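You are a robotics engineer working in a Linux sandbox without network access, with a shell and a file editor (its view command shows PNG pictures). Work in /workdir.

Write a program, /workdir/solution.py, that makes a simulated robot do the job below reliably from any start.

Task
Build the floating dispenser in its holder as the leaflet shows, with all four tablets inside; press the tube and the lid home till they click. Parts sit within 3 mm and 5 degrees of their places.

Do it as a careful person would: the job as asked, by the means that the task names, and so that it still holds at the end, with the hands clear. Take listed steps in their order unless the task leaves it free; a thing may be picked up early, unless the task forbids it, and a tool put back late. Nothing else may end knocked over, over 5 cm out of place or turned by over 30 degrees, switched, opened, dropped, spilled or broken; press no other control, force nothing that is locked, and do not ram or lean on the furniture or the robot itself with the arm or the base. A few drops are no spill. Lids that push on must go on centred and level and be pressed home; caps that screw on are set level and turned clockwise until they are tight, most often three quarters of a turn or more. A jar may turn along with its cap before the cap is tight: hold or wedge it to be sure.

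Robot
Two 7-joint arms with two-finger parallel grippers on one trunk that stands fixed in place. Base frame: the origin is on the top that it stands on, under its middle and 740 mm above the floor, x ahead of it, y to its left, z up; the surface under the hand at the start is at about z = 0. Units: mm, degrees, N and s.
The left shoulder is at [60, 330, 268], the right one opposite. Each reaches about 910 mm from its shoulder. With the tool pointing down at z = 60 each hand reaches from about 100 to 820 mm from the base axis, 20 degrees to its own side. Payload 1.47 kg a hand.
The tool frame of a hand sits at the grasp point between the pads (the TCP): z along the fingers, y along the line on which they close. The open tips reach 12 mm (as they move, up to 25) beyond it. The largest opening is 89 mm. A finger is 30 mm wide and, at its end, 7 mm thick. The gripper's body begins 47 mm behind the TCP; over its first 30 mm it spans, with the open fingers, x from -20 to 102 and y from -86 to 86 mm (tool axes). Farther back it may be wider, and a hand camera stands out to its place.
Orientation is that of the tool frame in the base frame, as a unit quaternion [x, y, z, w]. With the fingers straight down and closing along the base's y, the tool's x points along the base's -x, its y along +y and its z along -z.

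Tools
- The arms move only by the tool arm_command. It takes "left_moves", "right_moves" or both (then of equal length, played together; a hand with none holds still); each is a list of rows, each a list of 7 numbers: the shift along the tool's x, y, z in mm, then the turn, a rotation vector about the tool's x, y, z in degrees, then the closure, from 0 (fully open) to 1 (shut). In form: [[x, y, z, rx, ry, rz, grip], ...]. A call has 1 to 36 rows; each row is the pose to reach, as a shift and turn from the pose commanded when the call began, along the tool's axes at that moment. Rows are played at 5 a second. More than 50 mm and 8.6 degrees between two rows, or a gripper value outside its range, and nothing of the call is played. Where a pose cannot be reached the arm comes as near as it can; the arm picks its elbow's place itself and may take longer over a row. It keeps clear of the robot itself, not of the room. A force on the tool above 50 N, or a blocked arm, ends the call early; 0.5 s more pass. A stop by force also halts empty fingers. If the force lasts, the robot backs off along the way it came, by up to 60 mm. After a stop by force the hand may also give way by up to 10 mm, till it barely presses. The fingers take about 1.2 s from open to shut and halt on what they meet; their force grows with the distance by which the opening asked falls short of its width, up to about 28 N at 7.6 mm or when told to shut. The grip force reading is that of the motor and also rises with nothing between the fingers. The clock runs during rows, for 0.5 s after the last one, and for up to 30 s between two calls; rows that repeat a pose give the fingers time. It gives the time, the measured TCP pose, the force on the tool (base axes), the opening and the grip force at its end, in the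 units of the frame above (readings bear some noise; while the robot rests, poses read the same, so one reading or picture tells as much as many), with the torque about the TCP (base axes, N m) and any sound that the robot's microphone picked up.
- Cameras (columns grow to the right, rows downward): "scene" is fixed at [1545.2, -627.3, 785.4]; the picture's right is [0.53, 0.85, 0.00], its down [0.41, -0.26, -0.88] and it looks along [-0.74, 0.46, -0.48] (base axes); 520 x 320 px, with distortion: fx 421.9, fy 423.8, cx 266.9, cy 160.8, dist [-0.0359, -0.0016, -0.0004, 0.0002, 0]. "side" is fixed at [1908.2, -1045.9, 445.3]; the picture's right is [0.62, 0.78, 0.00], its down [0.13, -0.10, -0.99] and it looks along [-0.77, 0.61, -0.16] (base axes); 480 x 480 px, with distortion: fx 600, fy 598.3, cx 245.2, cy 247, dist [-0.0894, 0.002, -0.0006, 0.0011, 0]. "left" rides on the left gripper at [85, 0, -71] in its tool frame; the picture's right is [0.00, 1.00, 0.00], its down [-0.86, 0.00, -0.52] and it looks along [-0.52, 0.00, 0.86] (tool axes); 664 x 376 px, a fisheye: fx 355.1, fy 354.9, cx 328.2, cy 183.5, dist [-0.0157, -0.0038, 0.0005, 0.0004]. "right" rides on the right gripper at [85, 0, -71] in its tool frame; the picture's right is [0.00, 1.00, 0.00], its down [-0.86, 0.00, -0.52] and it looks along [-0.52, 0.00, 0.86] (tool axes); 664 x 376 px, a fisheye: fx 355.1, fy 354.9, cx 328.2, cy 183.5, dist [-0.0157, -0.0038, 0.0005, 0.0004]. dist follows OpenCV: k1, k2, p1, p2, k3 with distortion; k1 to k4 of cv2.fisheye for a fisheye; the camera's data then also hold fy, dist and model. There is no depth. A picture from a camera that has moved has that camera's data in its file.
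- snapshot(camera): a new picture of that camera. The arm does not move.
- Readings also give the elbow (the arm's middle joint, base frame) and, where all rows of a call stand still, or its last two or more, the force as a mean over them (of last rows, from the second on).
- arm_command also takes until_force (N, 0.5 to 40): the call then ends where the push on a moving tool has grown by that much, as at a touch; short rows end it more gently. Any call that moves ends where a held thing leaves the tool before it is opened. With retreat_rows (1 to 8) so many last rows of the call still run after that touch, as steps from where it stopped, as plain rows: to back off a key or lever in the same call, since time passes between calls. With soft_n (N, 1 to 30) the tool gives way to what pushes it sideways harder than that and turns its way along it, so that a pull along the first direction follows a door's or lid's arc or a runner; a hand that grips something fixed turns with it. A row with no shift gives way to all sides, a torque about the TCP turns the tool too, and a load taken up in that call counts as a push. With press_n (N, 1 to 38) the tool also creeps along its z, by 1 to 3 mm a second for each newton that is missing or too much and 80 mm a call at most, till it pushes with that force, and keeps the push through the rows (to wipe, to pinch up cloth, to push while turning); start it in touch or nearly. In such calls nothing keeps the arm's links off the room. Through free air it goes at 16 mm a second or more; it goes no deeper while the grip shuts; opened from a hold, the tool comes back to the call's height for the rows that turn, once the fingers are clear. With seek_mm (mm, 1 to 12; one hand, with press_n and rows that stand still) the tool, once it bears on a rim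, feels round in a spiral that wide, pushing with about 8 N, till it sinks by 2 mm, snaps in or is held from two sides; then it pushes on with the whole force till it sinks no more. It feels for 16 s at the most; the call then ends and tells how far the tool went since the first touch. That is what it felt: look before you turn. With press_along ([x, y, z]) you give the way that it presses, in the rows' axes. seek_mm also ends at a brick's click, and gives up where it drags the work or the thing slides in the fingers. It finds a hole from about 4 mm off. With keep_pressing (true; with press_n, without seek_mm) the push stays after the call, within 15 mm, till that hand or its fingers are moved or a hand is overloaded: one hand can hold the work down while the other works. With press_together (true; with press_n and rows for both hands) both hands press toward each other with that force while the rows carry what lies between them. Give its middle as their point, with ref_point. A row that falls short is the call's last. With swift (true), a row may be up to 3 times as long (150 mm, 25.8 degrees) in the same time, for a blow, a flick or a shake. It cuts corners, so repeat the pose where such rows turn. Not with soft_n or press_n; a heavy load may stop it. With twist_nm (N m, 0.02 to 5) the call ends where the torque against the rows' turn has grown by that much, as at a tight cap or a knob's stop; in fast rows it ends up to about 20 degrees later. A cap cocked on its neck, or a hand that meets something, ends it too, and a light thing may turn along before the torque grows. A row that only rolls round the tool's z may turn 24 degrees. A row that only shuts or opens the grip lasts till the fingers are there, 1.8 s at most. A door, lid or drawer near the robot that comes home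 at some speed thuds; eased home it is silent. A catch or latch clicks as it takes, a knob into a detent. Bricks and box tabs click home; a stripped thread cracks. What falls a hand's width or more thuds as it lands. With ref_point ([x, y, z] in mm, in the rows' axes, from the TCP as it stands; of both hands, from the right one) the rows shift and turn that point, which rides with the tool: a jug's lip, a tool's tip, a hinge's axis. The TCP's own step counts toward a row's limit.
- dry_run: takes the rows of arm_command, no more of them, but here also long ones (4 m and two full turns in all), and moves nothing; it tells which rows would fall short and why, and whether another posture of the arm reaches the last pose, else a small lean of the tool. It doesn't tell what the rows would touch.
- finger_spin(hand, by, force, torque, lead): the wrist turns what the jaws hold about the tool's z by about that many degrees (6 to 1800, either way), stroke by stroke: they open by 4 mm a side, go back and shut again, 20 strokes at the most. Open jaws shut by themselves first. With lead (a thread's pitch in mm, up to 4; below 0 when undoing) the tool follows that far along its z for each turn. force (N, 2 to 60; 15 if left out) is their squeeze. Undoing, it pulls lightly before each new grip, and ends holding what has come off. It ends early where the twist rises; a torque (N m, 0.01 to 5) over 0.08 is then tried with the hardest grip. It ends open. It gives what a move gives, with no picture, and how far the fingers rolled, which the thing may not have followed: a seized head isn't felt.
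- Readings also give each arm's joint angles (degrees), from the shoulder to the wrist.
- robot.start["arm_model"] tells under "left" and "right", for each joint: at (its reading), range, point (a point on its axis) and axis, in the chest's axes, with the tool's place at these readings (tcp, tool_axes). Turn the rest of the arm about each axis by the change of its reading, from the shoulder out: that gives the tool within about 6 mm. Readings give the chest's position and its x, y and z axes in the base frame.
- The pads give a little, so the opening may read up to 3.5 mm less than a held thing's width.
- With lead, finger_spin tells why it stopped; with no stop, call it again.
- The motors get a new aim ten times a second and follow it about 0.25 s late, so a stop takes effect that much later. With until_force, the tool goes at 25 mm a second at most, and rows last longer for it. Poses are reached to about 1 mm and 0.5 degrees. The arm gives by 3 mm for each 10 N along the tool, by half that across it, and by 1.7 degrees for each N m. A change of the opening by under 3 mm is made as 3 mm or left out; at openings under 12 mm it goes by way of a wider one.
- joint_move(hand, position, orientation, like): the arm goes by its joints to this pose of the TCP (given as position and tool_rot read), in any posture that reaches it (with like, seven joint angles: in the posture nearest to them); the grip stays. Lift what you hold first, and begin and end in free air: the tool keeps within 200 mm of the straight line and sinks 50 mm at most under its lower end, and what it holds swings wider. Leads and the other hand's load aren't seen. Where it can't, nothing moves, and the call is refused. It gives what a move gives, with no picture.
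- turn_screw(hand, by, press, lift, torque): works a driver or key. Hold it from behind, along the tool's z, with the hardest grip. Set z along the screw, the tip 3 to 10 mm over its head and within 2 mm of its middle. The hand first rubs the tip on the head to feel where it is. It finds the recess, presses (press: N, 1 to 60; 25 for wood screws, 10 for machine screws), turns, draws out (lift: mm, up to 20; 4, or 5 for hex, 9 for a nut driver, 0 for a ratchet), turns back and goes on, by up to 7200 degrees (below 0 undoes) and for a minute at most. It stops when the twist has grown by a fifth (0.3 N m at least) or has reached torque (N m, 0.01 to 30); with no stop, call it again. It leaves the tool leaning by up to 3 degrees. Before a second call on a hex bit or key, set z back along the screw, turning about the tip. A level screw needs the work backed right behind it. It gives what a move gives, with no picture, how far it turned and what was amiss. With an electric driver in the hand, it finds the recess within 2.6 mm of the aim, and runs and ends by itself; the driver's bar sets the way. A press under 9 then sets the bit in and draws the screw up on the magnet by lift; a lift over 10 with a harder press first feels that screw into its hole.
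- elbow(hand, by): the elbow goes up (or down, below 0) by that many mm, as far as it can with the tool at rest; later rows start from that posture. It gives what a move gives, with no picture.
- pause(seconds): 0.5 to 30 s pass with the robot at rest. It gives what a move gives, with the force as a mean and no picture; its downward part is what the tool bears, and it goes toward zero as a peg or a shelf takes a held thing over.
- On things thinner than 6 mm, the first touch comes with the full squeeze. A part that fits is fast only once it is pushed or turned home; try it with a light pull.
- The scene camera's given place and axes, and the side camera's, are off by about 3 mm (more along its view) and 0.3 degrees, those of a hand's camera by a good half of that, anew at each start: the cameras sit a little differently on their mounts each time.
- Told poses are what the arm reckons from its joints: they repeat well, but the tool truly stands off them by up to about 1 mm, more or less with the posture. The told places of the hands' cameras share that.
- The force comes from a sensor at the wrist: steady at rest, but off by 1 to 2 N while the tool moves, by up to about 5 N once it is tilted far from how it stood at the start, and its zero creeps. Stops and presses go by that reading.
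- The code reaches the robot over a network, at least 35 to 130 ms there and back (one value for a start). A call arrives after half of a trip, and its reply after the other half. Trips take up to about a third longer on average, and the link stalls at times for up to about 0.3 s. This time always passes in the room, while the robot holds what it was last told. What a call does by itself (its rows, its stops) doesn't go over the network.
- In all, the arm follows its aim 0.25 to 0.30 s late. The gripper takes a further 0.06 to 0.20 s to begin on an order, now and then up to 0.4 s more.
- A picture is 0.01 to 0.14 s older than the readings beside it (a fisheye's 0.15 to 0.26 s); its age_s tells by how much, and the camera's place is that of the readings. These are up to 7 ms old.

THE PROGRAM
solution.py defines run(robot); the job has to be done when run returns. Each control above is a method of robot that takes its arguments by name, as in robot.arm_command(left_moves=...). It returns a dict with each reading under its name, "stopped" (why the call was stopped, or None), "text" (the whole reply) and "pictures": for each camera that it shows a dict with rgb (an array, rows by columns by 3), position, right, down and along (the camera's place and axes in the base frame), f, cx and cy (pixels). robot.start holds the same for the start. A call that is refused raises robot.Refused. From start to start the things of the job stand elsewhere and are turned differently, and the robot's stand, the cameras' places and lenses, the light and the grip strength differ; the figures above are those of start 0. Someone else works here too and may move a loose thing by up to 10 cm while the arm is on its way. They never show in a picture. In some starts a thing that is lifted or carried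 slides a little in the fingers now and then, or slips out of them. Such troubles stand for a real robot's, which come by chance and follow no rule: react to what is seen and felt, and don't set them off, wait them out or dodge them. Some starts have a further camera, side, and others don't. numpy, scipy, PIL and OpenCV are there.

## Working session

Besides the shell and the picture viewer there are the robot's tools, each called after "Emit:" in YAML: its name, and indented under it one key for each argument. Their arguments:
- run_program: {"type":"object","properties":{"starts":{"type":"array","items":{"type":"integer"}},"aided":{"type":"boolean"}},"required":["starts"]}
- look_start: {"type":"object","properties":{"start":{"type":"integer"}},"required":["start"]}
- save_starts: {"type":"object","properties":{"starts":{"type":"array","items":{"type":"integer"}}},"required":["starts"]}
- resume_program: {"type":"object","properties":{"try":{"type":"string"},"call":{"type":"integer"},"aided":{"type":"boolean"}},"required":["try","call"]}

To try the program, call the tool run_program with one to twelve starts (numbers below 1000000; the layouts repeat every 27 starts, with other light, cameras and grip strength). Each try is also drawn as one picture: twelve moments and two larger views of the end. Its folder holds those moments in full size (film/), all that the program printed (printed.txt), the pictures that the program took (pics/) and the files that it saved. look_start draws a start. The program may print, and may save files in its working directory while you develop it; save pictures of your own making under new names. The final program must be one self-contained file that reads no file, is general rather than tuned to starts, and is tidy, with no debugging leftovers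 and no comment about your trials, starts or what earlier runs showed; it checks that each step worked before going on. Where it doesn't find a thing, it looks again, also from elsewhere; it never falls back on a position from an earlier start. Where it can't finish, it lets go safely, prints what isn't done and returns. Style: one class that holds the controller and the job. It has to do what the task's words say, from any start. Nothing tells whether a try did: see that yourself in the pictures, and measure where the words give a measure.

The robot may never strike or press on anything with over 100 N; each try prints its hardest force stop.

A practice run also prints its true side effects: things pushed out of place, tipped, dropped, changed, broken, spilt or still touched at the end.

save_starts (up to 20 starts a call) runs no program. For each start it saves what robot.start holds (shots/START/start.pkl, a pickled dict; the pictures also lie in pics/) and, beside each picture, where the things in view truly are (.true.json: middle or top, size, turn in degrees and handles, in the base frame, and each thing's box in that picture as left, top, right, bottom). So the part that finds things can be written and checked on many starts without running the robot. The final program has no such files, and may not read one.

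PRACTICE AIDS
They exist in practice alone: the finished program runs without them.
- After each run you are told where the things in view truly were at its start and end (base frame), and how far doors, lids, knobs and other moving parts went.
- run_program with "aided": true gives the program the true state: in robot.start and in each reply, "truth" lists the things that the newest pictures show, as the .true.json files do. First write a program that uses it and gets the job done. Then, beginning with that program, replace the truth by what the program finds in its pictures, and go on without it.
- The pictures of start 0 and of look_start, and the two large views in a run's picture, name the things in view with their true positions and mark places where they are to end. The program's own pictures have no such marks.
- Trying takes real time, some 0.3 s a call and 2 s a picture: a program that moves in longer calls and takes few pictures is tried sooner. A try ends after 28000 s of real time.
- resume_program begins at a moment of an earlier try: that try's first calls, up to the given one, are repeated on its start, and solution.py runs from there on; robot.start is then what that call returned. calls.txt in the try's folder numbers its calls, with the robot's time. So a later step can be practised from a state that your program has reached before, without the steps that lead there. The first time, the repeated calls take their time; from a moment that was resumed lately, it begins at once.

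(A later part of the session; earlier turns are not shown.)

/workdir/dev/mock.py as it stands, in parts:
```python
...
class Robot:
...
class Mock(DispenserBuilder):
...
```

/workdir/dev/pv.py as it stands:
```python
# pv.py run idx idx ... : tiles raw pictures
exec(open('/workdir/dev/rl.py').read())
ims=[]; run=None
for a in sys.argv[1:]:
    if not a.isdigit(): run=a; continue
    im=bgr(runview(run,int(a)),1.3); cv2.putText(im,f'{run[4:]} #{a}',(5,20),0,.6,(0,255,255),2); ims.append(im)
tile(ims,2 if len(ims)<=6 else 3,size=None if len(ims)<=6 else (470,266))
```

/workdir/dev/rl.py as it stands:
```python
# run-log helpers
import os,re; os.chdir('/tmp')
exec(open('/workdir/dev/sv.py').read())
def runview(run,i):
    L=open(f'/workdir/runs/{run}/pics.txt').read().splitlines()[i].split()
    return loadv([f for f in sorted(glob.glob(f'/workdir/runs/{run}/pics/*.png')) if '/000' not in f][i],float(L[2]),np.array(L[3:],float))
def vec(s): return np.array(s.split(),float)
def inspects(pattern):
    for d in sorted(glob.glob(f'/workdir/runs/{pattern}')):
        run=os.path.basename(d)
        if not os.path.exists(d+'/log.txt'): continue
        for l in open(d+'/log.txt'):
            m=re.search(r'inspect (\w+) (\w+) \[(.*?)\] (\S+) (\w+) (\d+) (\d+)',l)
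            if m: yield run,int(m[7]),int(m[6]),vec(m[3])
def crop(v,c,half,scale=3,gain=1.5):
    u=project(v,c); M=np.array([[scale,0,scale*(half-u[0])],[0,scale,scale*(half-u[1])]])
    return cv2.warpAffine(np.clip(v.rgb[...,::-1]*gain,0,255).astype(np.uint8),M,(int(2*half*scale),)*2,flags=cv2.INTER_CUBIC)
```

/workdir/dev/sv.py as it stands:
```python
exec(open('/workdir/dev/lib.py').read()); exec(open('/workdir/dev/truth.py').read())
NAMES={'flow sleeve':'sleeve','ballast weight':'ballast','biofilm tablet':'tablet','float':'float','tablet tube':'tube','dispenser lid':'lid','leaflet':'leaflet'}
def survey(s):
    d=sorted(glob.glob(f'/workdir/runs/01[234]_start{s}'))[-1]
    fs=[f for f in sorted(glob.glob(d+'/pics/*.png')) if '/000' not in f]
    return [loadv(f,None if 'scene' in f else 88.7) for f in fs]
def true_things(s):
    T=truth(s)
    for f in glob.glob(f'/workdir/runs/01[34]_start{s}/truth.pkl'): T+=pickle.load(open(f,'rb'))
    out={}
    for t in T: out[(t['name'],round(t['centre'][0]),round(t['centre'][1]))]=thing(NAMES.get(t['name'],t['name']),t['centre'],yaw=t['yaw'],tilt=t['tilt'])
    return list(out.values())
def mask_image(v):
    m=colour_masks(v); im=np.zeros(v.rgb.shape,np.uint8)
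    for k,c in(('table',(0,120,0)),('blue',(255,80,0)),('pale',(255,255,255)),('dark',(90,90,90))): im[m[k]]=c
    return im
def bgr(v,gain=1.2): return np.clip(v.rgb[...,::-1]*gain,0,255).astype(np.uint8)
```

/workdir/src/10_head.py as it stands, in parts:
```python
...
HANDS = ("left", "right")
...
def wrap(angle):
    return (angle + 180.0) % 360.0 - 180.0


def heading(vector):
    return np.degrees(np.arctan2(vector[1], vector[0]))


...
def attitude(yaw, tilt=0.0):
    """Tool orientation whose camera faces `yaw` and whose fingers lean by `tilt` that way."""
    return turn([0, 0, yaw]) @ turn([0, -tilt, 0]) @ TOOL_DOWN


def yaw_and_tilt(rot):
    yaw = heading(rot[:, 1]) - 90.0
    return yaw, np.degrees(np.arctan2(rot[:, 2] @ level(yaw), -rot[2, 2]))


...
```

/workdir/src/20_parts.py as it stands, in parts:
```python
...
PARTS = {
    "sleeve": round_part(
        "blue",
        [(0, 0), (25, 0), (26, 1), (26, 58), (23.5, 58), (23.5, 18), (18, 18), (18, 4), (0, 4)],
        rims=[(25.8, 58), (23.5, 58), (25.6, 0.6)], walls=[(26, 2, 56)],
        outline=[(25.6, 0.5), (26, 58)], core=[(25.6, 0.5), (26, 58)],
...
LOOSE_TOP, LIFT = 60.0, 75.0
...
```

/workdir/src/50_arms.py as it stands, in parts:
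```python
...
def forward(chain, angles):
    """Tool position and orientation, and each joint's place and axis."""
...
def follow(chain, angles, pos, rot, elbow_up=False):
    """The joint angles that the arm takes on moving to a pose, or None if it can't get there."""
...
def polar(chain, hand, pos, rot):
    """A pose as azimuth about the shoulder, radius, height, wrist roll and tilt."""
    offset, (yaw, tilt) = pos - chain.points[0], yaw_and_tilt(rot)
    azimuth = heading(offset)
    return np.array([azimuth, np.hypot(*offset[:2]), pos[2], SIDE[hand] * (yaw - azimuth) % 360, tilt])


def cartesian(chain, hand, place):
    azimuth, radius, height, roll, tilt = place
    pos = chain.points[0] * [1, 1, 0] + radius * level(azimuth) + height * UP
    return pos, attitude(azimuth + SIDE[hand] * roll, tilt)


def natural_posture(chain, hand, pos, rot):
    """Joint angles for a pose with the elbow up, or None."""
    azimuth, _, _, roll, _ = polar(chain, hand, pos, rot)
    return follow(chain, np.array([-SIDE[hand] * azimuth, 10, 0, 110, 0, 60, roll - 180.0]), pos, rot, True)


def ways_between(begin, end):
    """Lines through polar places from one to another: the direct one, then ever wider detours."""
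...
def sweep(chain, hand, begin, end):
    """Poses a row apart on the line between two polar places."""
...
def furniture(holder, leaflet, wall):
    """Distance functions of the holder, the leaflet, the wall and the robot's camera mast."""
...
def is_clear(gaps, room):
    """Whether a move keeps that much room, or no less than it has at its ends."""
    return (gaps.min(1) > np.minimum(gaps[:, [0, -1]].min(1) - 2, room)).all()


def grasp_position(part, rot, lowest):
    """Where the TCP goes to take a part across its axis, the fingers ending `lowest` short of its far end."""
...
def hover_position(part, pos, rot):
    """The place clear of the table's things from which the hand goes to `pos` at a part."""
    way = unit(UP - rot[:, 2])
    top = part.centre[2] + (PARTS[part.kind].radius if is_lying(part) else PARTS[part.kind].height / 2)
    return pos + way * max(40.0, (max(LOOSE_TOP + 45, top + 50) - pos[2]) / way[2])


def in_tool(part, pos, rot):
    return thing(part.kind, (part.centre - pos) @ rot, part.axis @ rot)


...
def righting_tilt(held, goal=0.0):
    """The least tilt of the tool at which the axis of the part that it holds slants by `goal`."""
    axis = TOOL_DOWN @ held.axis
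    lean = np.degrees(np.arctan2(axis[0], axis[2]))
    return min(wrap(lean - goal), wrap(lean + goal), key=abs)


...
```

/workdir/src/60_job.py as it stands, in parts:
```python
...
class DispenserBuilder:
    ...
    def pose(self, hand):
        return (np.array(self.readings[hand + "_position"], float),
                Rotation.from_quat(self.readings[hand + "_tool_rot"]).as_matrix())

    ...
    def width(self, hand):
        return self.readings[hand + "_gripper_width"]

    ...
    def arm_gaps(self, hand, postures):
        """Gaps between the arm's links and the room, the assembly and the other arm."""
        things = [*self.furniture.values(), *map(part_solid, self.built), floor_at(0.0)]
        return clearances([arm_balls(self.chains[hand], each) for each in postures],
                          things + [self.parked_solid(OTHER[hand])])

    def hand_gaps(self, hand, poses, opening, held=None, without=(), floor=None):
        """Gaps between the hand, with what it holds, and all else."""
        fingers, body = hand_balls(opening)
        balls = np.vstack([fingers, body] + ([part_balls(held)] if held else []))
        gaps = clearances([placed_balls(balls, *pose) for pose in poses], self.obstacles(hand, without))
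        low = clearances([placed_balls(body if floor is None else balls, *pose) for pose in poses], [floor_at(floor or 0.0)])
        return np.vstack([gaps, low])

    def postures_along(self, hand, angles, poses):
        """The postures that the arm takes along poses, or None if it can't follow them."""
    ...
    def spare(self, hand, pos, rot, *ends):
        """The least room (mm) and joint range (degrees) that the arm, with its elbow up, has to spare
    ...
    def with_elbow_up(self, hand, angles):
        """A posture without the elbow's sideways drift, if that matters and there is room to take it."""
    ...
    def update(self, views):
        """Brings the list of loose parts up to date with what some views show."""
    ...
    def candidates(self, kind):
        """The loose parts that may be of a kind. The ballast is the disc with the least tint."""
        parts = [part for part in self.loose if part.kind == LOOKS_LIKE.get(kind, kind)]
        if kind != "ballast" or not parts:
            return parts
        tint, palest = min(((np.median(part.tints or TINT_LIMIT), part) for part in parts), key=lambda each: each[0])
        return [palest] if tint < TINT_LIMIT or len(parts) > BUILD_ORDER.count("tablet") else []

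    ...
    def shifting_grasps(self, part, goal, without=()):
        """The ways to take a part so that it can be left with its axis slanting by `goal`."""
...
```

Emit:
run_program:
  starts: [125,130,132,120]

```text
start 125: the program ran to its end; ended at 387 s after 208 calls; force stops 0; side effects: none; picture: runs/025_start125/film.png
truly, at the start (base frame, mm): flow sleeve middle [629.0, -6.0, 29.0], turned -115.0 degrees; ballast weight middle [493.0, -167.0, 7.0], turned 121.0 degrees; biofilm tablet middle [686.0, -188.0, 8.0], turned -55.0 degrees; biofilm tablet middle [436.0, -80.0, 8.0], turned -7.0 degrees; biofilm tablet middle [549.0, 14.0, 8.0], turned -81.0 degrees; biofilm tablet middle [547.0, 95.0, 8.0], turned 24.0 degrees; float middle [176.0, 24.0, 19.0], turned -22.0 degrees; tablet tube middle [352.0, 142.0, 27.0], turned 56.0 degrees; dispenser lid middle [485.0, 191.0, 9.0], turned -75.0 degrees; leaflet middle [506.0, 366.0, 133.0], turned 7.0 degrees
truly, at the end (base frame, mm): flow sleeve middle [450.0, 29.0, 41.0], turned -86.0 degrees; ballast weight middle [501.0, -169.0, 17.0], turned 89.0 degrees; biofilm tablet middle [686.0, -188.0, 8.0], turned -55.0 degrees; biofilm tablet middle [436.0, -80.0, 8.0], turned -7.0 degrees; biofilm tablet middle [549.0, 14.0, 8.0], turned -81.0 degrees; biofilm tablet middle [547.0, 95.0, 8.0], turned 24.0 degrees; float middle [176.0, 24.0, 19.0], turned -22.0 degrees; tablet tube middle [352.0, 142.0, 27.0], turned 56.0 degrees; dispenser lid middle [701.0, 200.0, 9.0], turned 162.0 degrees; leaflet middle [506.0, 366.0, 133.0], turned 7.0 degrees
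 251.2 s  setback: the sleeve is not where or as it was seen
 271.6 s  setback: the sleeve slipped out of the fingers
 320.9 s  setback: the ballast can't be taken where it is
 324.6 s  setback: the ballast can't be taken where it is
 329.7 s  setback: the ballast can't be taken where it is
 335.3 s  setback: the ballast can't be taken where it is
 341.8 s  setback: the ballast can't be taken where it is
 348.1 s  setback: the ballast can't be taken where it is
 354.4 s  setback: the ballast can't be taken where it is
 360.8 s  setback: the ballast can't be taken where it is
 366.9 s  setback: the ballast can't be taken where it is
 372.7 s  setback: the ballast can't be taken where it is
 378.9 s  setback: the ballast can't be taken where it is
Stopped: the ballast can't be taken where it is.
Not done: the ballast is not in; the tube is not in; the tablet is not in; the tablet is not in; the tablet is not in; the tablet is not in; the float is not in; the lid is not in.

start 130: the program ran to its end; ended at 1199 s after 737 calls; force stops 0; side effects: none; picture: runs/025_start130/film.png
truly, at the start (base frame, mm): flow sleeve middle [504.0, -298.0, 29.0], turned 120.0 degrees; ballast weight middle [272.0, -200.0, 7.0], turned 133.0 degrees; biofilm tablet middle [334.0, -71.0, 8.0], turned -115.0 degrees; biofilm tablet middle [482.0, -57.0, 8.0], turned -74.0 degrees; biofilm tablet middle [548.0, -157.0, 8.0], turned 165.0 degrees; biofilm tablet middle [642.0, -244.0, 8.0], turned -32.0 degrees; float middle [191.0, 208.0, 19.0], turned 11.0 degrees; tablet tube middle [192.0, -78.0, 27.0], turned 59.0 degrees; dispenser lid middle [462.0, -440.0, 9.0], turned 1.0 degrees; leaflet middle [682.0, 12.0, 133.0], turned -55.0 degrees
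truly, at the end (base frame, mm): flow sleeve middle [410.0, -156.0, 41.0], turned 121.0 degrees; ballast weight middle [277.0, 25.0, 17.0], turned -89.0 degrees; biofilm tablet middle [334.0, -71.0, 8.0], turned -115.0 degrees; biofilm tablet middle [482.0, -57.0, 8.0], turned -74.0 degrees; biofilm tablet middle [548.0, -157.0, 8.0], turned 165.0 degrees; biofilm tablet middle [642.0, -244.0, 8.0], turned -32.0 degrees; float middle [191.0, 208.0, 19.0], turned 11.0 degrees; tablet tube middle [192.0, -78.0, 27.0], turned 59.0 degrees; dispenser lid middle [457.0, -441.0, 9.0], turned 36.0 degrees
flip failed lid the lid is not where or as it was seen
 320.8 s  setback: the ballast can't be taken where it is
 442.6 s  setback: no ballast is in sight
 467.8 s  setback: the ballast can't be taken where it is
 537.8 s  setback: the arm fell short
 627.0 s  setback: no ballast is in sight
 924.6 s  setback: no ballast is in sight
1052.5 s  setback: no ballast is in sight
1185.3 s  setback: no clear way for the arm
1186.8 s  setback: no clear way for the arm
1188.7 s  setback: no clear way for the arm
1191.0 s  setback: no clear way for the arm
Stopped: no clear way for the arm.
1193.5 s  setback: no clear way for the arm
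1194.6 s  setback: no clear way for the arm
1195.8 s  setback: no clear way for the arm
1197.0 s  setback: no clear way for the arm
1198.1 s  setback: no clear way for the arm
1199.3 s  setback: no clear way for the arm
Not done: the ballast is not in; the tube is not in; the tablet is not in; the tablet is not in; the tablet is not in; the tablet is not in; the float is not in; the lid is not in.

start 132: the program ran to its end; ended at 898 s after 494 calls; force stops 0; side effects: none; picture: runs/025_start132/film.png
truly, at the start (base frame, mm): flow sleeve middle [146.0, 19.0, 29.0], turned 10.0 degrees; ballast weight middle [248.0, 233.0, 7.0], turned 151.0 degrees; biofilm tablet middle [353.0, 60.0, 8.0], turned -127.0 degrees; biofilm tablet middle [510.0, -236.0, 8.0], turned 97.0 degrees; biofilm tablet middle [443.0, -44.0, 8.0], turned -164.0 degrees; biofilm tablet middle [399.0, -337.0, 8.0], turned 62.0 degrees; float middle [403.0, 262.0, 19.0], turned 72.0 degrees; tablet tube middle [447.0, 83.0, 27.0], turned -84.0 degrees; dispenser lid middle [167.0, -152.0, 9.0], turned 38.0 degrees; leaflet middle [679.0, -129.0, 133.0], turned -97.0 degrees
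truly, at the end (base frame, mm): flow sleeve middle [330.0, -99.0, 41.0], turned -161.0 degrees; ballast weight middle [246.0, 222.0, 16.0], turned 25.0 degrees; biofilm tablet middle [353.0, 60.0, 8.0], turned -127.0 degrees; biofilm tablet middle [510.0, -236.0, 8.0], turned 97.0 degrees; biofilm tablet middle [443.0, -44.0, 8.0], turned -164.0 degrees; biofilm tablet middle [399.0, -337.0, 8.0], turned 62.0 degrees; float middle [403.0, 261.0, 19.0], turned 72.0 degrees; tablet tube middle [447.0, 83.0, 27.0], turned -84.0 degrees; dispenser lid middle [250.0, 126.0, 9.0], turned -62.0 degrees
 234.7 s  setback: the sleeve did not come down on the table
 242.4 s  setback: the sleeve did not come down on the table
 250.0 s  setback: the sleeve did not come down on the table
 257.1 s  setback: the sleeve did not come down on the table
 275.1 s  setback: the sleeve did not come down on the table
 382.8 s  setback: the sleeve is not seen in its place
 548.0 s  setback: no sleeve is in sight
 655.4 s  setback: no sleeve is in sight
 815.4 s  setback: no sleeve is in sight
 851.0 s  setback: no clear way for the arm
 873.1 s  setback: no clear way for the arm
Stopped: no clear way for the arm.
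 891.4 s  setback: no clear way for the arm
 892.6 s  setback: no clear way for the arm
 893.9 s  setback: no clear way for the arm
 895.2 s  setback: no clear way for the arm
 896.5 s  setback: no clear way for the arm
 897.9 s  setback: no clear way for the arm
Not done: the sleeve is not in; the ballast is not in; the tube is not in; the tablet is not in; the tablet is not in; the tablet is not in; the tablet is not in; the float is not in; the lid is not in.

start 120: the program ran to its end; ended at 1599 s after 887 calls; force stops 0; side effects: none; picture: runs/025_start120/film.png
truly, at the start (base frame, mm): flow sleeve middle [342.0, 45.0, 29.0], turned -164.0 degrees; ballast weight middle [234.0, -69.0, 7.0], turned 133.0 degrees; biofilm tablet middle [322.0, -257.0, 8.0], turned 59.0 degrees; biofilm tablet middle [398.0, -269.0, 8.0], turned 3.0 degrees; biofilm tablet middle [447.0, -11.0, 8.0], turned -130.0 degrees; biofilm tablet middle [458.0, -97.0, 8.0], turned 164.0 degrees; float middle [263.0, 242.0, 19.0], turned 0.0 degrees; tablet tube middle [502.0, 120.0, 27.0], turned 179.0 degrees; dispenser lid middle [157.0, -130.0, 9.0], turned -132.0 degrees; leaflet middle [600.0, -334.0, 133.0], turned -91.0 degrees
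truly, at the end (base frame, mm): flow sleeve middle [329.0, -150.0, 41.0], turned 119.0 degrees; ballast weight middle [224.0, 101.0, 17.0], turned 10.0 degrees; biofilm tablet middle [322.0, -257.0, 8.0], turned 59.0 degrees; biofilm tablet middle [398.0, -269.0, 8.0], turned 3.0 degrees; biofilm tablet middle [447.0, -11.0, 8.0], turned -130.0 degrees; biofilm tablet middle [458.0, -97.0, 8.0], turned 164.0 degrees; float middle [263.0, 242.0, 19.0], turned 0.0 degrees; tablet tube middle [502.0, 120.0, 27.0], turned 179.0 degrees; dispenser lid middle [378.0, -426.0, 9.0], turned 24.0 degrees
flip failed lid the lid slipped out of the fingers
 248.1 s  setback: the sleeve is not where or as it was seen
 492.1 s  setback: no ballast is in sight
 788.5 s  setback: no ballast is in sight
 991.4 s  setback: no ballast is in sight
1024.7 s  setback: the ballast can't be taken where it is
1029.3 s  setback: the ballast can't be taken where it is
1032.3 s  setback: the ballast can't be taken where it is
1118.6 s  setback: the arm fell short
1277.8 s  setback: no ballast is in sight
1484.7 s  setback: the ballast did not come to hand
1585.9 s  setback: the arm fell short
1588.0 s  setback: the arm fell short
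Stopped: the arm fell short.
1589.8 s  setback: the arm fell short
1591.7 s  setback: the arm fell short
1593.5 s  setback: the arm fell short
1595.3 s  setback: the arm fell short
1597.1 s  setback: the arm fell short
1598.9 s  setback: the arm fell short
Not done: the ballast is not in; the tube is not in; the tablet is not in; the tablet is not in; the tablet is not in; the tablet is not in; the float is not in; the lid is not in.
```

```bash
cd /workdir && awk '$1>170' runs/025_start132/log.txt | cut -c1-175 | head -64
```

```text
 184.0  . calibrated left [ 328.76 -100.9    -0.33] [-0.92  0.29  2.8   0.09  0.02  0.  ] 3
 205.6  . calibrated right [ 330.57 -100.44    0.14] [-1.3   1.1   4.34  0.01  0.01 -0.01] 3
 212.5  . locate sleeve [175.91  24.58  26.  ] [ 0.42 -0.24  0.  ] 90.0 90.0 0.82 0.92 True [] 0.0 27
 216.5  . locate sleeve [176.09  24.16  26.  ] [ 0.18 -0.42  0.  ] 90.0 90.0 0.83 0.89 False [] 1.0 28
 223.5  . grip sleeve 51.2 27.5 [-0.   -0.02 -0.42]
 224.9  . held sleeve [-11.95   0.36  14.95] [ 1.83  0.36 -1.49] -57.47 0.49 51.2 29
 224.9  . held sleeve [-11.93   0.42  14.99] [ 1.85  0.42 -1.45] -57.29 0.48 51.2 29
 230.8  . held sleeve [-13.82   0.64  16.5 ] [-1.87  0.28  1.55] -61.79 0.76 51.2 30
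 234.7  . put sleeve True [-0.16 -0.34 21.02] 0.0
 234.7 s  setback: the sleeve did not come down on the table
 239.2  . held sleeve [-13.69   0.75  17.01] [0.14 0.11 0.51] -60.6 0.67 51.2 31
 242.4  . put sleeve True [ 0.09 -0.06 38.32] 0.0
 242.4 s  setback: the sleeve did not come down on the table
 246.8  . held sleeve [-13.78   0.71  16.57] [-0.1  -0.03 -0.44] -62.28 0.66 51.2 32
 250.0  . put sleeve True [ 0.1   0.65 39.19] 0.0
 250.0 s  setback: the sleeve did not come down on the table
 253.2  . held sleeve [-13.93   0.53  16.28] [-0.14 -0.19 -0.29] -62.37 0.65 51.2 33
 257.1  . put sleeve True [ 0.66 -0.03 22.91] 0.0
 257.1 s  setback: the sleeve did not come down on the table
 271.3  . held sleeve [-14.04  -0.2   16.53] [-0.11 -0.73  0.25] -61.23 0.77 51.2 34
 275.1  . put sleeve True [ 0.16 -0.3  21.74] 0.0
 275.1 s  setback: the sleeve did not come down on the table
 287.8  . refused right [107.4  64.2 -61.8  94.4 -37.3 -12.4  94.1] [ 78.9   57.95  -0.    74.32  79.34 -33.94 -55.88]
 287.8  . held sleeve [-12.34   0.12  12.79] [ 1.7   0.31 -3.74] -67.56 0.34 51.2 35
 287.8  . held sleeve [-12.06   0.05  12.19] [ 1.97  0.25 -4.34] -68.29 0.34 51.2 35
 294.1  . put sleeve True [0.92 0.28 6.11] 0.0
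 327.7  . calibrated left [ 329.45 -100.26   -0.16] [ 0.43  0.7  -0.54 -0.   -0.06 -0.02] 3
 333.4  . locate sleeve [407.77 353.94  29.  ] [-0.76 -0.46  0.  ] 0.0 0.0 0.49 0.8 True [0. 0.] 1.0 39
 339.9  . grip sleeve 50.8 27.8 [-0.07 -0.04 -0.31]
 341.3  . held sleeve [ 0.8   0.86 26.82] [ 0.77  0.86 -2.18] 1.86 0.54 50.8 40
 341.3  . held sleeve [-0.15  0.59 28.74] [-0.19  0.59 -0.26] 2.4 0.44 50.8 40
 348.9  . held sleeve [ 1.78  1.28 26.28] [ 0.97  0.43 -0.53] -0.27 0.69 50.8 41
 351.6  . down sleeve [ 0.59  0.26 21.63] [0.8 0.6 1.4] True
 370.0  . seek sleeve [0.99 2.86 2.53] [ 2.5 -4.   7.4] None chest position: [-0.2, 0.1, 268.1]
 371.5  . eased [328.4 -98.9  70. ] [ 4.  -6.5  1. ] False
 376.7  . inspect left sleeve [ 330.41 -100.76   41.  ] 0.36 sleeve 1 42 True
 378.0  . inspect left sleeve [329.92 -99.91  41.  ] 0.42 sleeve 1 43 True
 382.8  . inspect left sleeve [ 328.43 -100.73   41.  ] 0.39 sleeve 1 44 True
 382.8 s  setback: the sleeve is not seen in its place
 548.0 s  setback: no sleeve is in sight
 655.4 s  setback: no sleeve is in sight
 815.4 s  setback: no sleeve is in sight
 851.0 s  setback: no clear way for the arm
 873.1 s  setback: no clear way for the arm
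 891.4 s  setback: no clear way for the arm
 892.6 s  setback: no clear way for the arm
 893.9 s  setback: no clear way for the arm
 895.2 s  setback: no clear way for the arm
 896.5 s  setback: no clear way for the arm
 897.9 s  setback: no clear way for the arm
```

```bash
cd /workdir && python dev/pv.py 025_start132 28 30 31 34 39 42; ls runs/025_start132 runs/025_start132/film
```

```text
runs/025_start132:
calls.txt
film
film.png
log.txt
pics
pics.txt
printed.txt
solution.py
state235.pkl
state242.pkl
state250.pkl
state257.pkl
state275.pkl
state383.pkl
state548.pkl
state655.pkl
state815.pkl
state851.pkl
state873.pkl
state891.pkl
state893.pkl
state894.pkl
state895.pkl
state896.pkl
state898.pkl

runs/025_start132/film:
00_0s.png
01_46s.png
02_72s.png
03_115s.png
04_166s.png
05_209s.png
06_294s.png
07_370s.png
08_513s.png
09_710s.png
10_789s.png
11_898s.png
```

View /workdir/dev/a.png

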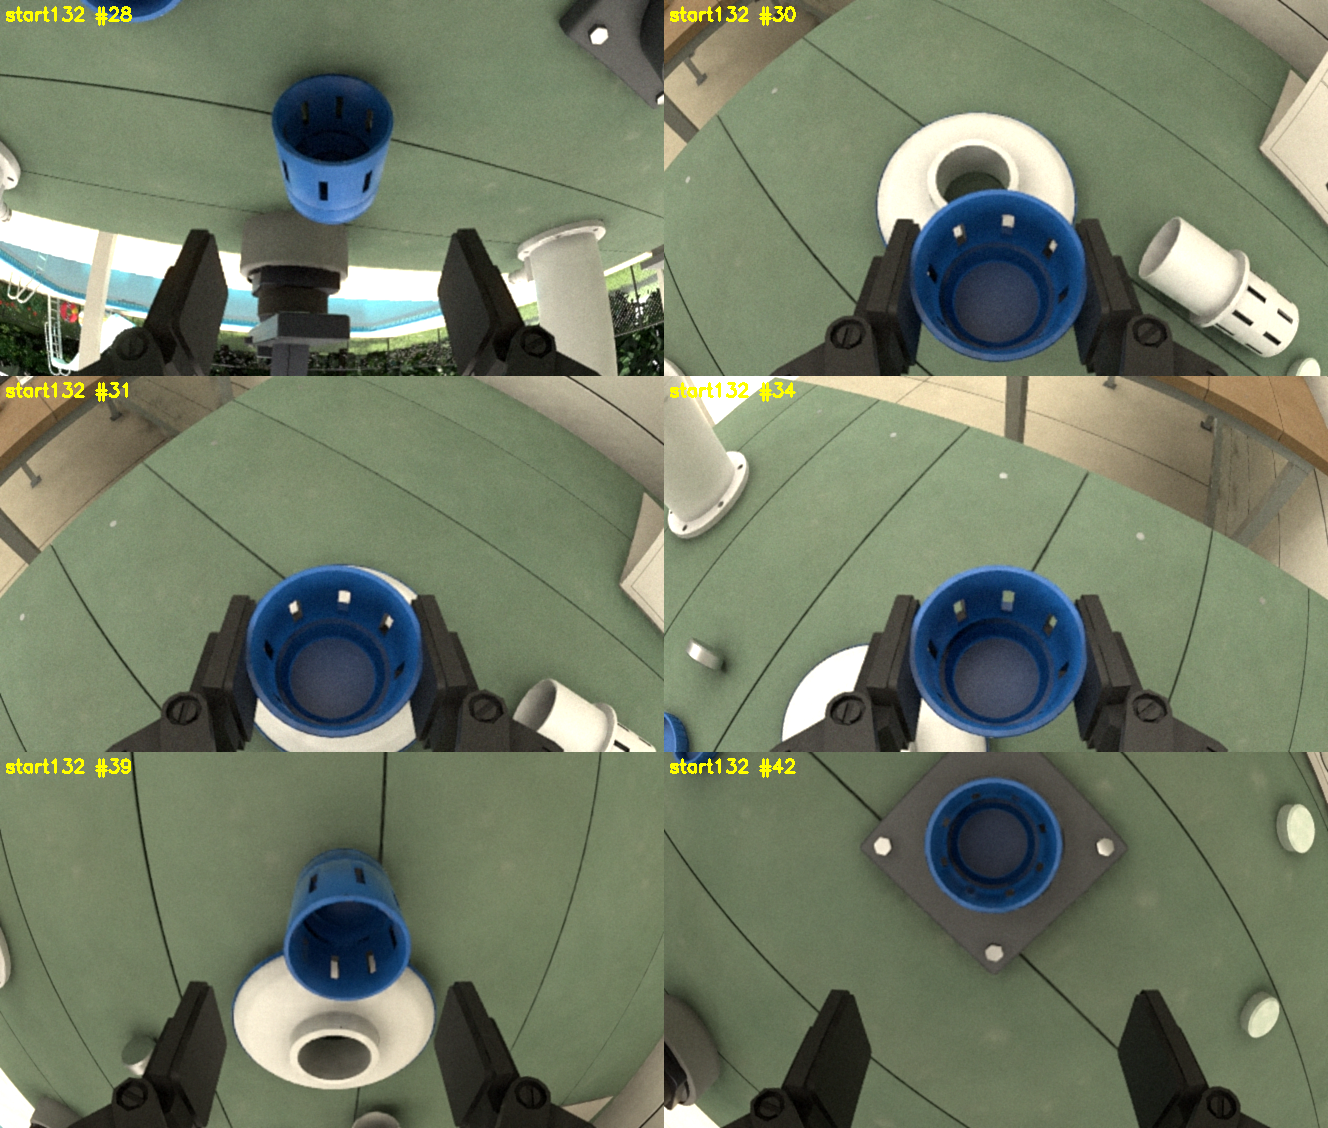

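```bash
cd /workdir && cat > dev/st.py <<'EOF'
# loads a dumped state into the mock
__name__='x'; exec(open('/workdir/dev/mock.py').read())
np.set_printoptions(precision=1,suppress=True,linewidth=200)
def load(run,clock):
    S=pickle.load(open(f'/workdir/runs/{run}/state{clock}.pkl','rb')); n=int(run.split('start')[1])%27 or 27
    r=Robot(n); r.st=dict(S['readings']); r.ch=S['chains']; m=Mock(r); m.n=n; m.tr=[]; vars(m).update(S)
    m.furniture=furniture(m.holder,*S['debug_room']); r.w=PARTS[m.held.kind].width-.5 if m.held else 0
    for p in m.loose:
        if not hasattr(p,'pointing'): p.pointing=p.axis
    return m
def names(m,hand): return list(m.furniture)+[p.kind for p in m.loose+m.built]+['pedestal','other','floor']
def show(m):
    h=m.active; print('active',h,'held',m.held and m.held.kind,'slack',m.slack,'setbacks',m.setbacks)
    for h in HANDS:
        g=m.hand_gaps(h,[m.pose(h)],m.width(h),m.held if h==m.active else None,floor=LOOSE_TOP)[:,0]; a=m.arm_gaps(h,[m.angles(h)])[:,0]
        print(h,m.pose(h)[0],polar(m.chains[h],h,*m.pose(h)),m.angles(h),'hand',names(m,h)[g.argmin()],g.min().round(),'arm',(list(m.furniture)+[p.kind for p in m.built]+['floor','other'])[a.argmin()],a.min().round())
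def why(m,hand,pos,rot):
    chain,angles=m.chains[hand],m.angles(hand); b,e=polar(chain,hand,*m.pose(hand)),polar(chain,hand,pos,rot); b[3]=angles[6]+180+wrap(b[3]-angles[6]-180); out=[]
    for corners in ways_between(b,e):
        legs=[l for l in (sweep(chain,hand,*p) for p in zip(corners,corners[1:])) if l]
        g=m.hand_gaps(hand,sum(legs,[m.pose(hand)]),max(m.width(hand),m.opening[hand]),m.held,floor=LOOSE_TOP)
        if not is_clear(g,20): out.append('H:'+names(m,hand)[(g.min(1)-np.minimum(g[:,[0,-1]].min(1)-2,20)).argmin()]); continue
        P=[angles]
        for i,l in enumerate(legs):
            more=m.postures_along(hand,m.with_elbow_up(hand,P[-1]),l)
            if more is None: out.append(f'K{i}'); break
            P+=more
        else:
            g=m.arm_gaps(hand,P); out.append('ok' if is_clear(g,8) and g[:,-1].min()>5 and P[-1][5]>0 else f'A{g.min(1).argmin()}' if P[-1][5]>0 else 'wrist')
    print(b,e,*out)
EOF
cat > /tmp/q.py <<'EOF'
exec(open('/workdir/dev/st.py').read())
for run,c in (('025_start132',851),('025_start132',898),('025_start130',1185),('025_start130',538),('025_start120',1119),('025_start120',1586)):
    m=load(run,c); print('==',run,c); show(m); h=m.active
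    why(m,h,*cartesian(m.chains[h],h,[*m.parking[h],np.clip(m.angles(h)[6]+180,45,315),0]))
EOF
python /tmp/q.py; grep -h "short\|refused" runs/025_start1[23]0/log.txt | cut -c1-330 | head -12
```

```text
== 025_start132 851
active left held None slack 0.0 setbacks 9
left [450.1   8.5 316.3] [-39.5 505.8 316.3 264.5 -14.9] [-86.8 -89.7  47.2  91.9  75.6 121.5  38.1] hand leaflet 231.0 arm mast 40.0
right [ 358.3 -579.8  380.8] [-40.  389.2 380.8 204.1  -0.4] [-39.4 -16.7  -0.4 109.   -0.2  87.3  24.2] hand leaflet 271.0 arm mast_plate 218.0
[-39.5 505.8 316.3 264.5 -14.9] [ 40.  390.  380.  218.1   0. ] K0 K1 K1 K1 K1 K1 K1 K1 K1 K1 K1 K0 K0 K0 K0 K0 K1 K1 K1 K1 K0 K1 K1 K1 K1 K1 K0 K0 K0 K0 K0
== 025_start132 898
active left held None slack 20.0 setbacks 6
left [500.1 245.7 317.1] [-10.9 448.5 317.1 281.2 -15. ] [-100.9  -79.5   56.3  100.7   57.1  111.9   54.2] hand leaflet 201.0 arm mast_plate 119.0
right [ 358.3 -579.7  380.7] [-39.9 389.1 380.7 204.1  -0.4] [-39.4 -16.7  -0.4 109.   -0.2  87.3  24.2] hand leaflet 271.0 arm mast_plate 218.0
[-10.9 448.5 317.1 281.2 -15. ] [ 40.  390.  380.  234.2   0. ] K0 K1 K1 K1 K1 K1 K1 K1 K1 K1 K1 K0 K0 K0 K0 K0 K1 K1 K1 K1 K0 K1 K1 K1 K1 K1 K0 K0 K0 K0 K0
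== 025_start130 1185
active left held None slack 20.0 setbacks 7
left [-160.4   77.7  294.5] [-131.1  334.9  294.5  101.4   10.2] [  45.1  -72.5   52.7  126.5   43.6  101.  -124.9] hand mast 46.0 arm mast 44.0
right [ 359.  -580.8  379.3] [-40.  390.3 379.3  44.9  -0.3] [ -40.5  -15.9    0.3  108.4    0.2   87.8 -135.3] hand pedestal 255.0 arm mast_plate 219.0
[-131.1  334.9  294.5  101.4   10.2] [  0.  360.  380.   55.1   0. ] H:mast H:mast H:mast H:mast H:mast H:other H:mast H:mast H:mast H:mast H:other H:mast H:mast H:mast H:mast H:other H:mast H:mast H:mast H:mast H:other H:mast H:mast H:mast H:mast H:other H:mast H:mast H:mast H:mast H:wall
== 025_start130 538
active left held None slack 20.0 setbacks 3
left [  77.1 -146.6  367.7] [-87.9 476.9 367.7 148.8 -14.9] [ 66.4 -10.8  15.9 109.   12.4  69.7 -40. ] hand other 19.0 arm other 65.0
right [ 358.1 -579.7  380.2] [-39.9 388.9 380.2 203.2  -0.3] [-38.6 -16.5  -0.9 108.9  -0.7  87.5  23.7] hand pedestal 288.0 arm mast_plate 219.0
[-87.9 476.9 367.7 148.8 -14.9] [  0. 360. 380. 140.   0.] ok ok ok ok ok H:wall H:other H:other ok ok H:wall H:other H:other H:other H:other H:wall H:other H:other ok ok H:wall H:other H:other H:other H:other H:wall H:other H:other K1 K0 H:wall
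== 025_start120 1119
active left held None slack 30.0 setbacks 6
left [ 118.  -112.8  297.3] [-82.5 446.7 297.3 237.   10. ] [ 20.9  -2.4  56.4 106.2   9.7  81.7  49.8] hand other 42.0 arm other 66.0
right [ 359.4 -581.8  380.4] [-40.1 391.1 380.4 158.7   0. ] [-36.4 -16.   -3.  108.4  -0.9  87.6 -20.5] hand leaflet 242.0 arm mast_plate 221.0
[-82.5 446.7 297.3 237.   10. ] [ 40.  390.  380.  229.8   0. ] ok ok ok ok ok H:other ok ok ok ok H:other ok ok ok ok H:other ok ok ok ok H:other ok ok ok ok H:other K0 K0 K0 K0 H:other
== 025_start120 1586
active right held None slack 30.0 setbacks 9
left [358.8 581.5 381.2] [ 40.1 390.5 381.2 105.4   0.1] [-41.1 -16.1   0.8 108.4   0.2  87.7 -74.9] hand pedestal 253.0 arm mast_plate 219.0
right [ 66.4 108.1 315.8] [ 89.2 438.  315.8  62.9 -14.7] [  76.    -1.9    6.4  104.1   12.4   86.  -125.7] hand other 56.0 arm other 68.0
[ 89.2 438.  315.8  62.9 -14.7] [-40.  390.  380.   54.3   0. ] ok ok ok ok ok H:other ok ok ok ok H:other ok ok ok ok H:other ok ok ok ok H:other ok ok ok ok H:other K0 K0 K0 K0 H:other
1118.6  . short left [ 118.  -112.8  297.3] [  80.4  -117.97  294.06] [ 20.9  -2.4  56.4 106.2   9.7  81.7  49.8] chest position: [0.1, 0.1, 268.1]
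1118.6 s  setback: the arm fell short
1357.0  . refused right [ 28.3  39.6  61.3  91.3 -36.3  70.9 126.6] [ 74.13  24.07   0.    93.22   0.02  62.48 104.45]
1443.3  . refused right [ 38.   30.8  44.6  94.7 -23.6  64.2 119.1] [ 74.01  23.62   0.    95.58  -0.05  60.69 104.14]
1585.9  . short right [ 66.4 108.1 315.8] [341.55   5.39 315.8 ] [  76.    -1.9    6.4  104.1   12.4   86.  -125.7] chest position: [0.1, 0.1, 268.1]
1585.9 s  setback: the arm fell short
1588.0  . short right [ 66.3 108.2 315.9] [443.96 120.89 168.8 ] [  76.    -1.9    6.4  104.1   12.4   86.  -125.6] chest position: [0.1, 0.1, 268.1]
1588.0 s  setback: the arm fell short
1589.8  . short right [ 67.9 107.5 315.8] [ 422.43 -490.    371.99] [  75.9   -2.     6.3  104.3   12.5   85.9 -125.4] chest position: [0.1, 0.1, 268.1]
1589.8 s  setback: the arm fell short
1591.7  . short right [ 67.7 107.5 315.9] [ 422.29 -490.11  371.99] [  75.9   -2.     6.3  104.3   12.4   85.9 -125.4] chest position: [0.1, 0.1, 268.1]
1591.7 s  setback: the arm fell short
```

```bash
cd /workdir && cat > /tmp/q.py <<'EOF'
exec(open('/workdir/dev/st.py').read())
m=load('025_start125',321); show(m); p=m.candidates('ballast')[0]; print(p.centre,p.axis,[(q.kind,q.centre) for q in m.loose])
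for goal in (0,90):
    G=list(m.shifting_grasps(p,goal)); print(goal,[(h[0],np.round(yaw_and_tilt(r))) for c,h,r in G])
for h in HANDS:
  for yaw in (heading(p.axis),heading(-p.axis)):
    for t in range(-70,71,10):
        rot=attitude(yaw,t); pos=grasp_position(p,rot,3); ab=hover_position(p,pos,rot); line=[(x,rot) for x in np.linspace(ab,pos,5)]
        g=m.hand_gaps(h,line,60,without=[p]).min(1); N=[n for n,q in zip(names(m,h),[None]*len(m.furniture)+m.loose+m.built+[None]*3) if q is not p]
        if h=='right': print(h[0],round(yaw),t,round(righting_tilt(in_tool(p,pos,rot))),N[g.argmin()],g.min().round(),round(m.spare(h,pos,rot,ab)),end=' | ')
EOF
python /tmp/q.py
```

```text
active left held None slack 0.0 setbacks 0
left [335.6 193.9 316.1] [-26.3 307.5 316.1 131.4 -15.1] [ 14.3 -41.8   1.9 140.6  14.7  73.8 -62.3] hand pedestal 155.0 arm wall 55.0
right [ 358.5 -579.9  380.7] [-39.9 389.4 380.7  58.8   0.3] [ -37.2  -16.3   -2.   108.6   -0.9   87.8 -120.3] hand pedestal 250.0 arm mast_plate 220.0
[-35.6 328.6   8. ] [0. 0. 1.] [('tablet', array([545.8,  94.3,   8. ])), ('tube', array([352.2, 140.5,  27.3])), ('lid', array([700.1, 199. ,   8.5])), ('float', array([175.6,  24.3,  19. ])), ('tablet', array([-35.6, 328.6,   8. ])), ('tablet', array([434.7, -80.2,   8. ])), ('tablet', array([546.9,  12.6,   8. ])), ('tablet', array([ 684.1, -188.7,    8. ]))]
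0 []
90 []
r 0 -70 -70 other -93.0 -86 | r 0 -60 -60 other -96.0 -95 | r 0 -50 -50 other -113.0 -114 | r 0 -40 -40 other -116.0 -127 | r 0 -30 -30 other -123.0 -132 | r 0 -20 -20 other -108.0 -120 | r 0 -10 -10 other -80.0 -117 | r 0 0 0 other -49.0 -89 | r 0 10 10 other -12.0 -56 | r 0 20 20 other 8.0 -72 | r 0 30 30 other 7.0 -101 | r 0 40 40 other 7.0 -1 | r 0 50 50 floor -12.0 -1 | r 0 60 60 floor -32.0 -1 | r 0 70 70 floor -51.0 -1 | r -180 -70 -70 other 11.0 -1 | r -180 -60 -60 other 9.0 -1 | r -180 -50 -50 other 5.0 -1 | r -180 -40 -40 other -16.0 -1 | r -180 -30 -30 other -36.0 -101 | r -180 -20 -20 other -54.0 -72 | r -180 -10 -10 other -69.0 -56 | r -180 0 0 other -81.0 -89 | r -180 10 10 other -86.0 -117 | r -180 20 20 other -108.0 -120 | r -180 30 30 other -123.0 -132 | r -180 40 40 other -116.0 -127 | r -180 50 50 other -113.0 -114 | r -180 60 60 other -96.0 -95 | r -180 70 70 other -89.0 -86 | 
```

```bash
cd /workdir && awk '$1>245' runs/025_start125/log.txt | cut -c1-150 | head -24; awk '$1>240 && $1<480' runs/025_start130/log.txt | cut -c1-150 | grep -v "held\|grip" | head -20;  awk '$1>990' runs/025_start120/log.txt | cut -c1-150 | grep locate | head
```

```text
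 251.2  . locate sleeve [ 575.21 -122.78   29.  ] [-0.22  0.39  0.  ] 0.0 180.0 0.55 0.94 True [0. 0.] 1.0 35
 251.2 s  setback: the sleeve is not where or as it was seen
 253.7  . locate sleeve [ 575.33 -123.58   29.  ] [ 0.19 -0.02  0.  ] 180.0 180.0 0.7 0.89 True [0. 0.] 1.0 36
 258.9  . locate sleeve [ 575.46 -123.23   29.  ] [ 0.41 -0.62  0.  ] 180.0 180.0 0.75 0.92 True [0. 0.] 1.0 37
 265.3  . grip sleeve 52.0 27.5 [ 0.04  0.36 -0.14]
 266.6  . held sleeve [ 8.13 -0.29 21.1 ] [-0.09 -0.29 -0.12] -151.18 0.79 52.0 38
 271.6  . heard : thud
 271.6  . slip stopped in row 14 (right hand): the held thing left the tool; the commanded pose is now the measured one [ 570.6 -146.8  157.9] 37.6
 271.6 s  setback: the sleeve slipped out of the fingers
 279.5  . locate sleeve [ 541.68 -205.8    29.  ] [0.84 0.62 0.  ] 0.0 0.0 0.8 0.59 False [] 0.0 40
 285.4  . grip sleeve 52.0 27.2 [-0.58  0.7   0.49]
 286.6  . held sleeve [-0.44 -0.03 29.54] [ 0.32 -0.03 -0.26] -0.03 0.61 52.0 41
 289.9  . held sleeve [-0.25  0.13 30.07] [0.18 0.16 0.52] 0.33 0.59 52.0 42
 297.3  . down sleeve [-0.1  -0.57 -0.16] [0.1 0.8 0.3] True
 302.1  . inspect right sleeve [449.28  29.04  41.  ] 0.81 sleeve 1 43 True
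 302.1 s  the sleeve is in
 306.3  . locate tablet [177.89  75.35   8.  ] [-1.58 -2.37  0.  ] 0.0 0.0 0.19 0.0 False [0.24] 0.0 44
 309.6  . locate tablet [369.07 166.56   6.5 ] [ 10.19 -10.8   -1.5 ] 0.0 0.0 0.38 0.0 False [0.34] 0.0 45
 320.9 s  setback: the ballast can't be taken where it is
 324.6 s  setback: the ballast can't be taken where it is
 329.7 s  setback: the ballast can't be taken where it is
 335.3 s  setback: the ballast can't be taken where it is
 341.8 s  setback: the ballast can't be taken where it is
 348.1 s  setback: the ballast can't be taken where it is
 250.0  . down sleeve [ 0.5  -0.14  0.59] [-0.1 -0.1  0.9] True
 255.5  . inspect right sleeve [ 409.09 -154.94   41.  ] 0.94 sleeve 1 37 True
 255.5 s  the sleeve is in
 267.1  . locate tablet [ 138.83 -111.9     8.  ] [-8.95 -4.15  0.  ] 0.0 0.0 0.24 0.34 False [] 0.0 40
 320.8  . locate tablet [217.2  -22.29  17.  ] [ 0.04 -4.42  9.  ] 0.0 90.0 0.65 0.45 False [] 0.0 53
 320.8 s  setback: the ballast can't be taken where it is
 328.4  . locate tablet [213.3 -43.5   6.5] [ 5.18 -2.45 -1.5 ] 0.0 0.0 0.39 0.0 False [0.17] 0.0 55
 442.6 s  setback: no ballast is in sight
 467.8  . locate tablet [ 155.07 -108.01   17.  ] [-11.95  14.23   9.  ] 0.0 90.0 0.76 0.36 False [0.15] 0.0 81
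 467.8 s  setback: the ballast can't be taken where it is
 473.6  . locate tablet [ 155.68 -105.48   17.  ] [0.61 2.54 0.  ] 90.0 90.0 0.39 0.28 False [0.15] 0.0 82
1021.8  . locate tablet [282.57 187.11  18.  ] [-7.1 -4.4  0. ] 90.0 90.0 0.33 -0.01 False [] 0.0 140
1024.7  . locate tablet [446.12 122.89  17.  ] [-3.45  0.22  9.  ] 0.0 90.0 0.61 0.4 False [] 0.0 141
1029.3  . locate tablet [444.04 126.37  17.  ] [-2.08  3.48  0.  ] 90.0 90.0 0.59 0.36 False [] 0.0 142
1032.3  . locate tablet [444.45 122.41  17.  ] [ 0.41 -3.96  0.  ] 90.0 90.0 0.66 0.41 False [] 0.0 143
1035.5  . locate tablet [443.12 126.58  17.  ] [-1.33  4.17  0.  ] 90.0 90.0 0.56 0.33 False [] 0.0 144
1357.0  . locate tablet [219.59 242.07  17.  ] [ 7.77  6.27 -1.  ] 90.0 90.0 0.19 0.0 False [0.17] 0.0 198
1443.3  . locate tablet [210.45 235.07   6.5 ] [-2.29  4.11 -1.5 ] 0.0 0.0 0.29 0.0 False [] 0.0 208
1484.7  . locate tablet [458.7  116.03   6.5 ] [-0.59  0.73 -1.5 ] 0.0 0.0 0.33 0.42 False [0.19] 0.0 213
1510.8  . locate tablet [568.69 119.96   6.5 ] [ 4.51 -9.58 -1.5 ] 0.0 0.0 0.32 -0.05 False [0.2] 0.0 219
```

```bash
cd /workdir && cat > /tmp/q.py <<'EOF'
exec(open('/workdir/dev/st.py').read())
for c in (548,655,815,851,898):
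    m=load('025_start132',c); h=m.active; a=m.angles(h); ch=m.chains[h]
    P=follow(ch,a,*forward(ch,a)[:2],elbow_up=True); print(c,h,polar(ch,h,*m.pose(h)),a,P,natural_posture(ch,h,*m.pose(h)),len(m.refused))
    if P is not None:
        B=np.linspace(a,P,5); poses=[forward(ch,e)[:2] for e in B]; print('  ',m.hand_gaps(h,poses,89).min(0),m.arm_gaps(h,B).min(0),np.array([np.linalg.norm(p-poses[0][0]) for p,_ in poses]))
EOF
python /tmp/q.py; grep refused runs/025_start132/log.txt | cut -c1-170; awk '$2>845 && $2<853' runs/025_start132/calls.txt; awk '$2>1575 && $2<1589' runs/025_start120/calls.txt
```

```text
548 right [-101.3  333.1  315.6  243.7  -14.9] [-90.3 -33.   -1.  134.5 -15.5  75.1  77.4] [-91.6 -33.   -0.  134.5 -14.9  74.9  76.8] [-91.6 -33.    0.  134.5 -14.9  75.   76.8] 1
   [172. 172. 172. 172. 172.] [178.6 179.  179.4 179.8 180.3] [0. 0. 0. 0. 0.]
655 right [-109.7  378.1  316.1  130.4  -15.3] [-112.7  -27.2   -3.5  131.3   11.9   67.5  -59.6] [-117.   -27.1   -0.   131.2   13.8   67.9  -61.2] [-117.   -27.1   -0.   131.3   13.8   67.9  -61.2] 1
   [222.8 222.8 222.9 222.9 223. ] [199.9 200.  200.  200.  200.1] [0.  0.  0.1 0.2 0.4]
815 right [-102.6  325.5  315.4  197.3  -15.4] [-97.2 -42.8  -1.4 142.9  -7.2  65.8  23.8] [-99.1 -42.8  -0.  142.9  -6.   65.6  22.7] [-99.1 -42.8   0.  143.   -6.   65.6  22.6] 1
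   [188.4 188.4 188.4 188.4 188.4] [146.4 147.5 148.7 149.9 151.1] [0.  0.  0.  0.1 0.1]
851 left [-39.5 505.8 316.3 264.5 -14.9] [-86.8 -89.7  47.2  91.9  75.6 121.5  38.1] [-126.8 -108.     0.    94.3  127.5  161.3   47.7] [ 46.2   4.7  -0.   98.  -15.2  78.   94.5] 1
   [231.1 235.1 239.4 238.7 231.1] [39.7 67.1 87.6 68.1 53.7] [ 0.  28.5 40.5 31.5  0. ]
898 left [-10.9 448.5 317.1 281.2 -15. ] [-100.9  -79.5   56.3  100.7   57.1  111.9   54.2] [-152.6 -109.4    0.    98.4  106.2  166.1   45.2] [ 18.3  -2.8  -0.  105.7 -14.3  82.2 111.2] 1
   [201.6 230.6 241.4 232.6 201.9] [119.4 118.7 100.1  93.6 119. ] [ 0.  43.6 61.  47.   0.4]
 287.8  . refused right [107.4  64.2 -61.8  94.4 -37.3 -12.4  94.1] [ 78.9   57.95  -0.    74.32  79.34 -33.94 -55.88]
473 847.5 s arm_command
474 849.0 s arm_command
475 851.0 s joint_move
476 851.1 s snapshot
865 1575.3 s joint_move
866 1580.1 s arm_command
867 1581.7 s arm_command
868 1583.7 s joint_move
869 1583.8 s snapshot
870 1585.2 s joint_move
871 1585.9 s arm_command
872 1586.9 s arm_command
873 1588.0 s arm_command
```

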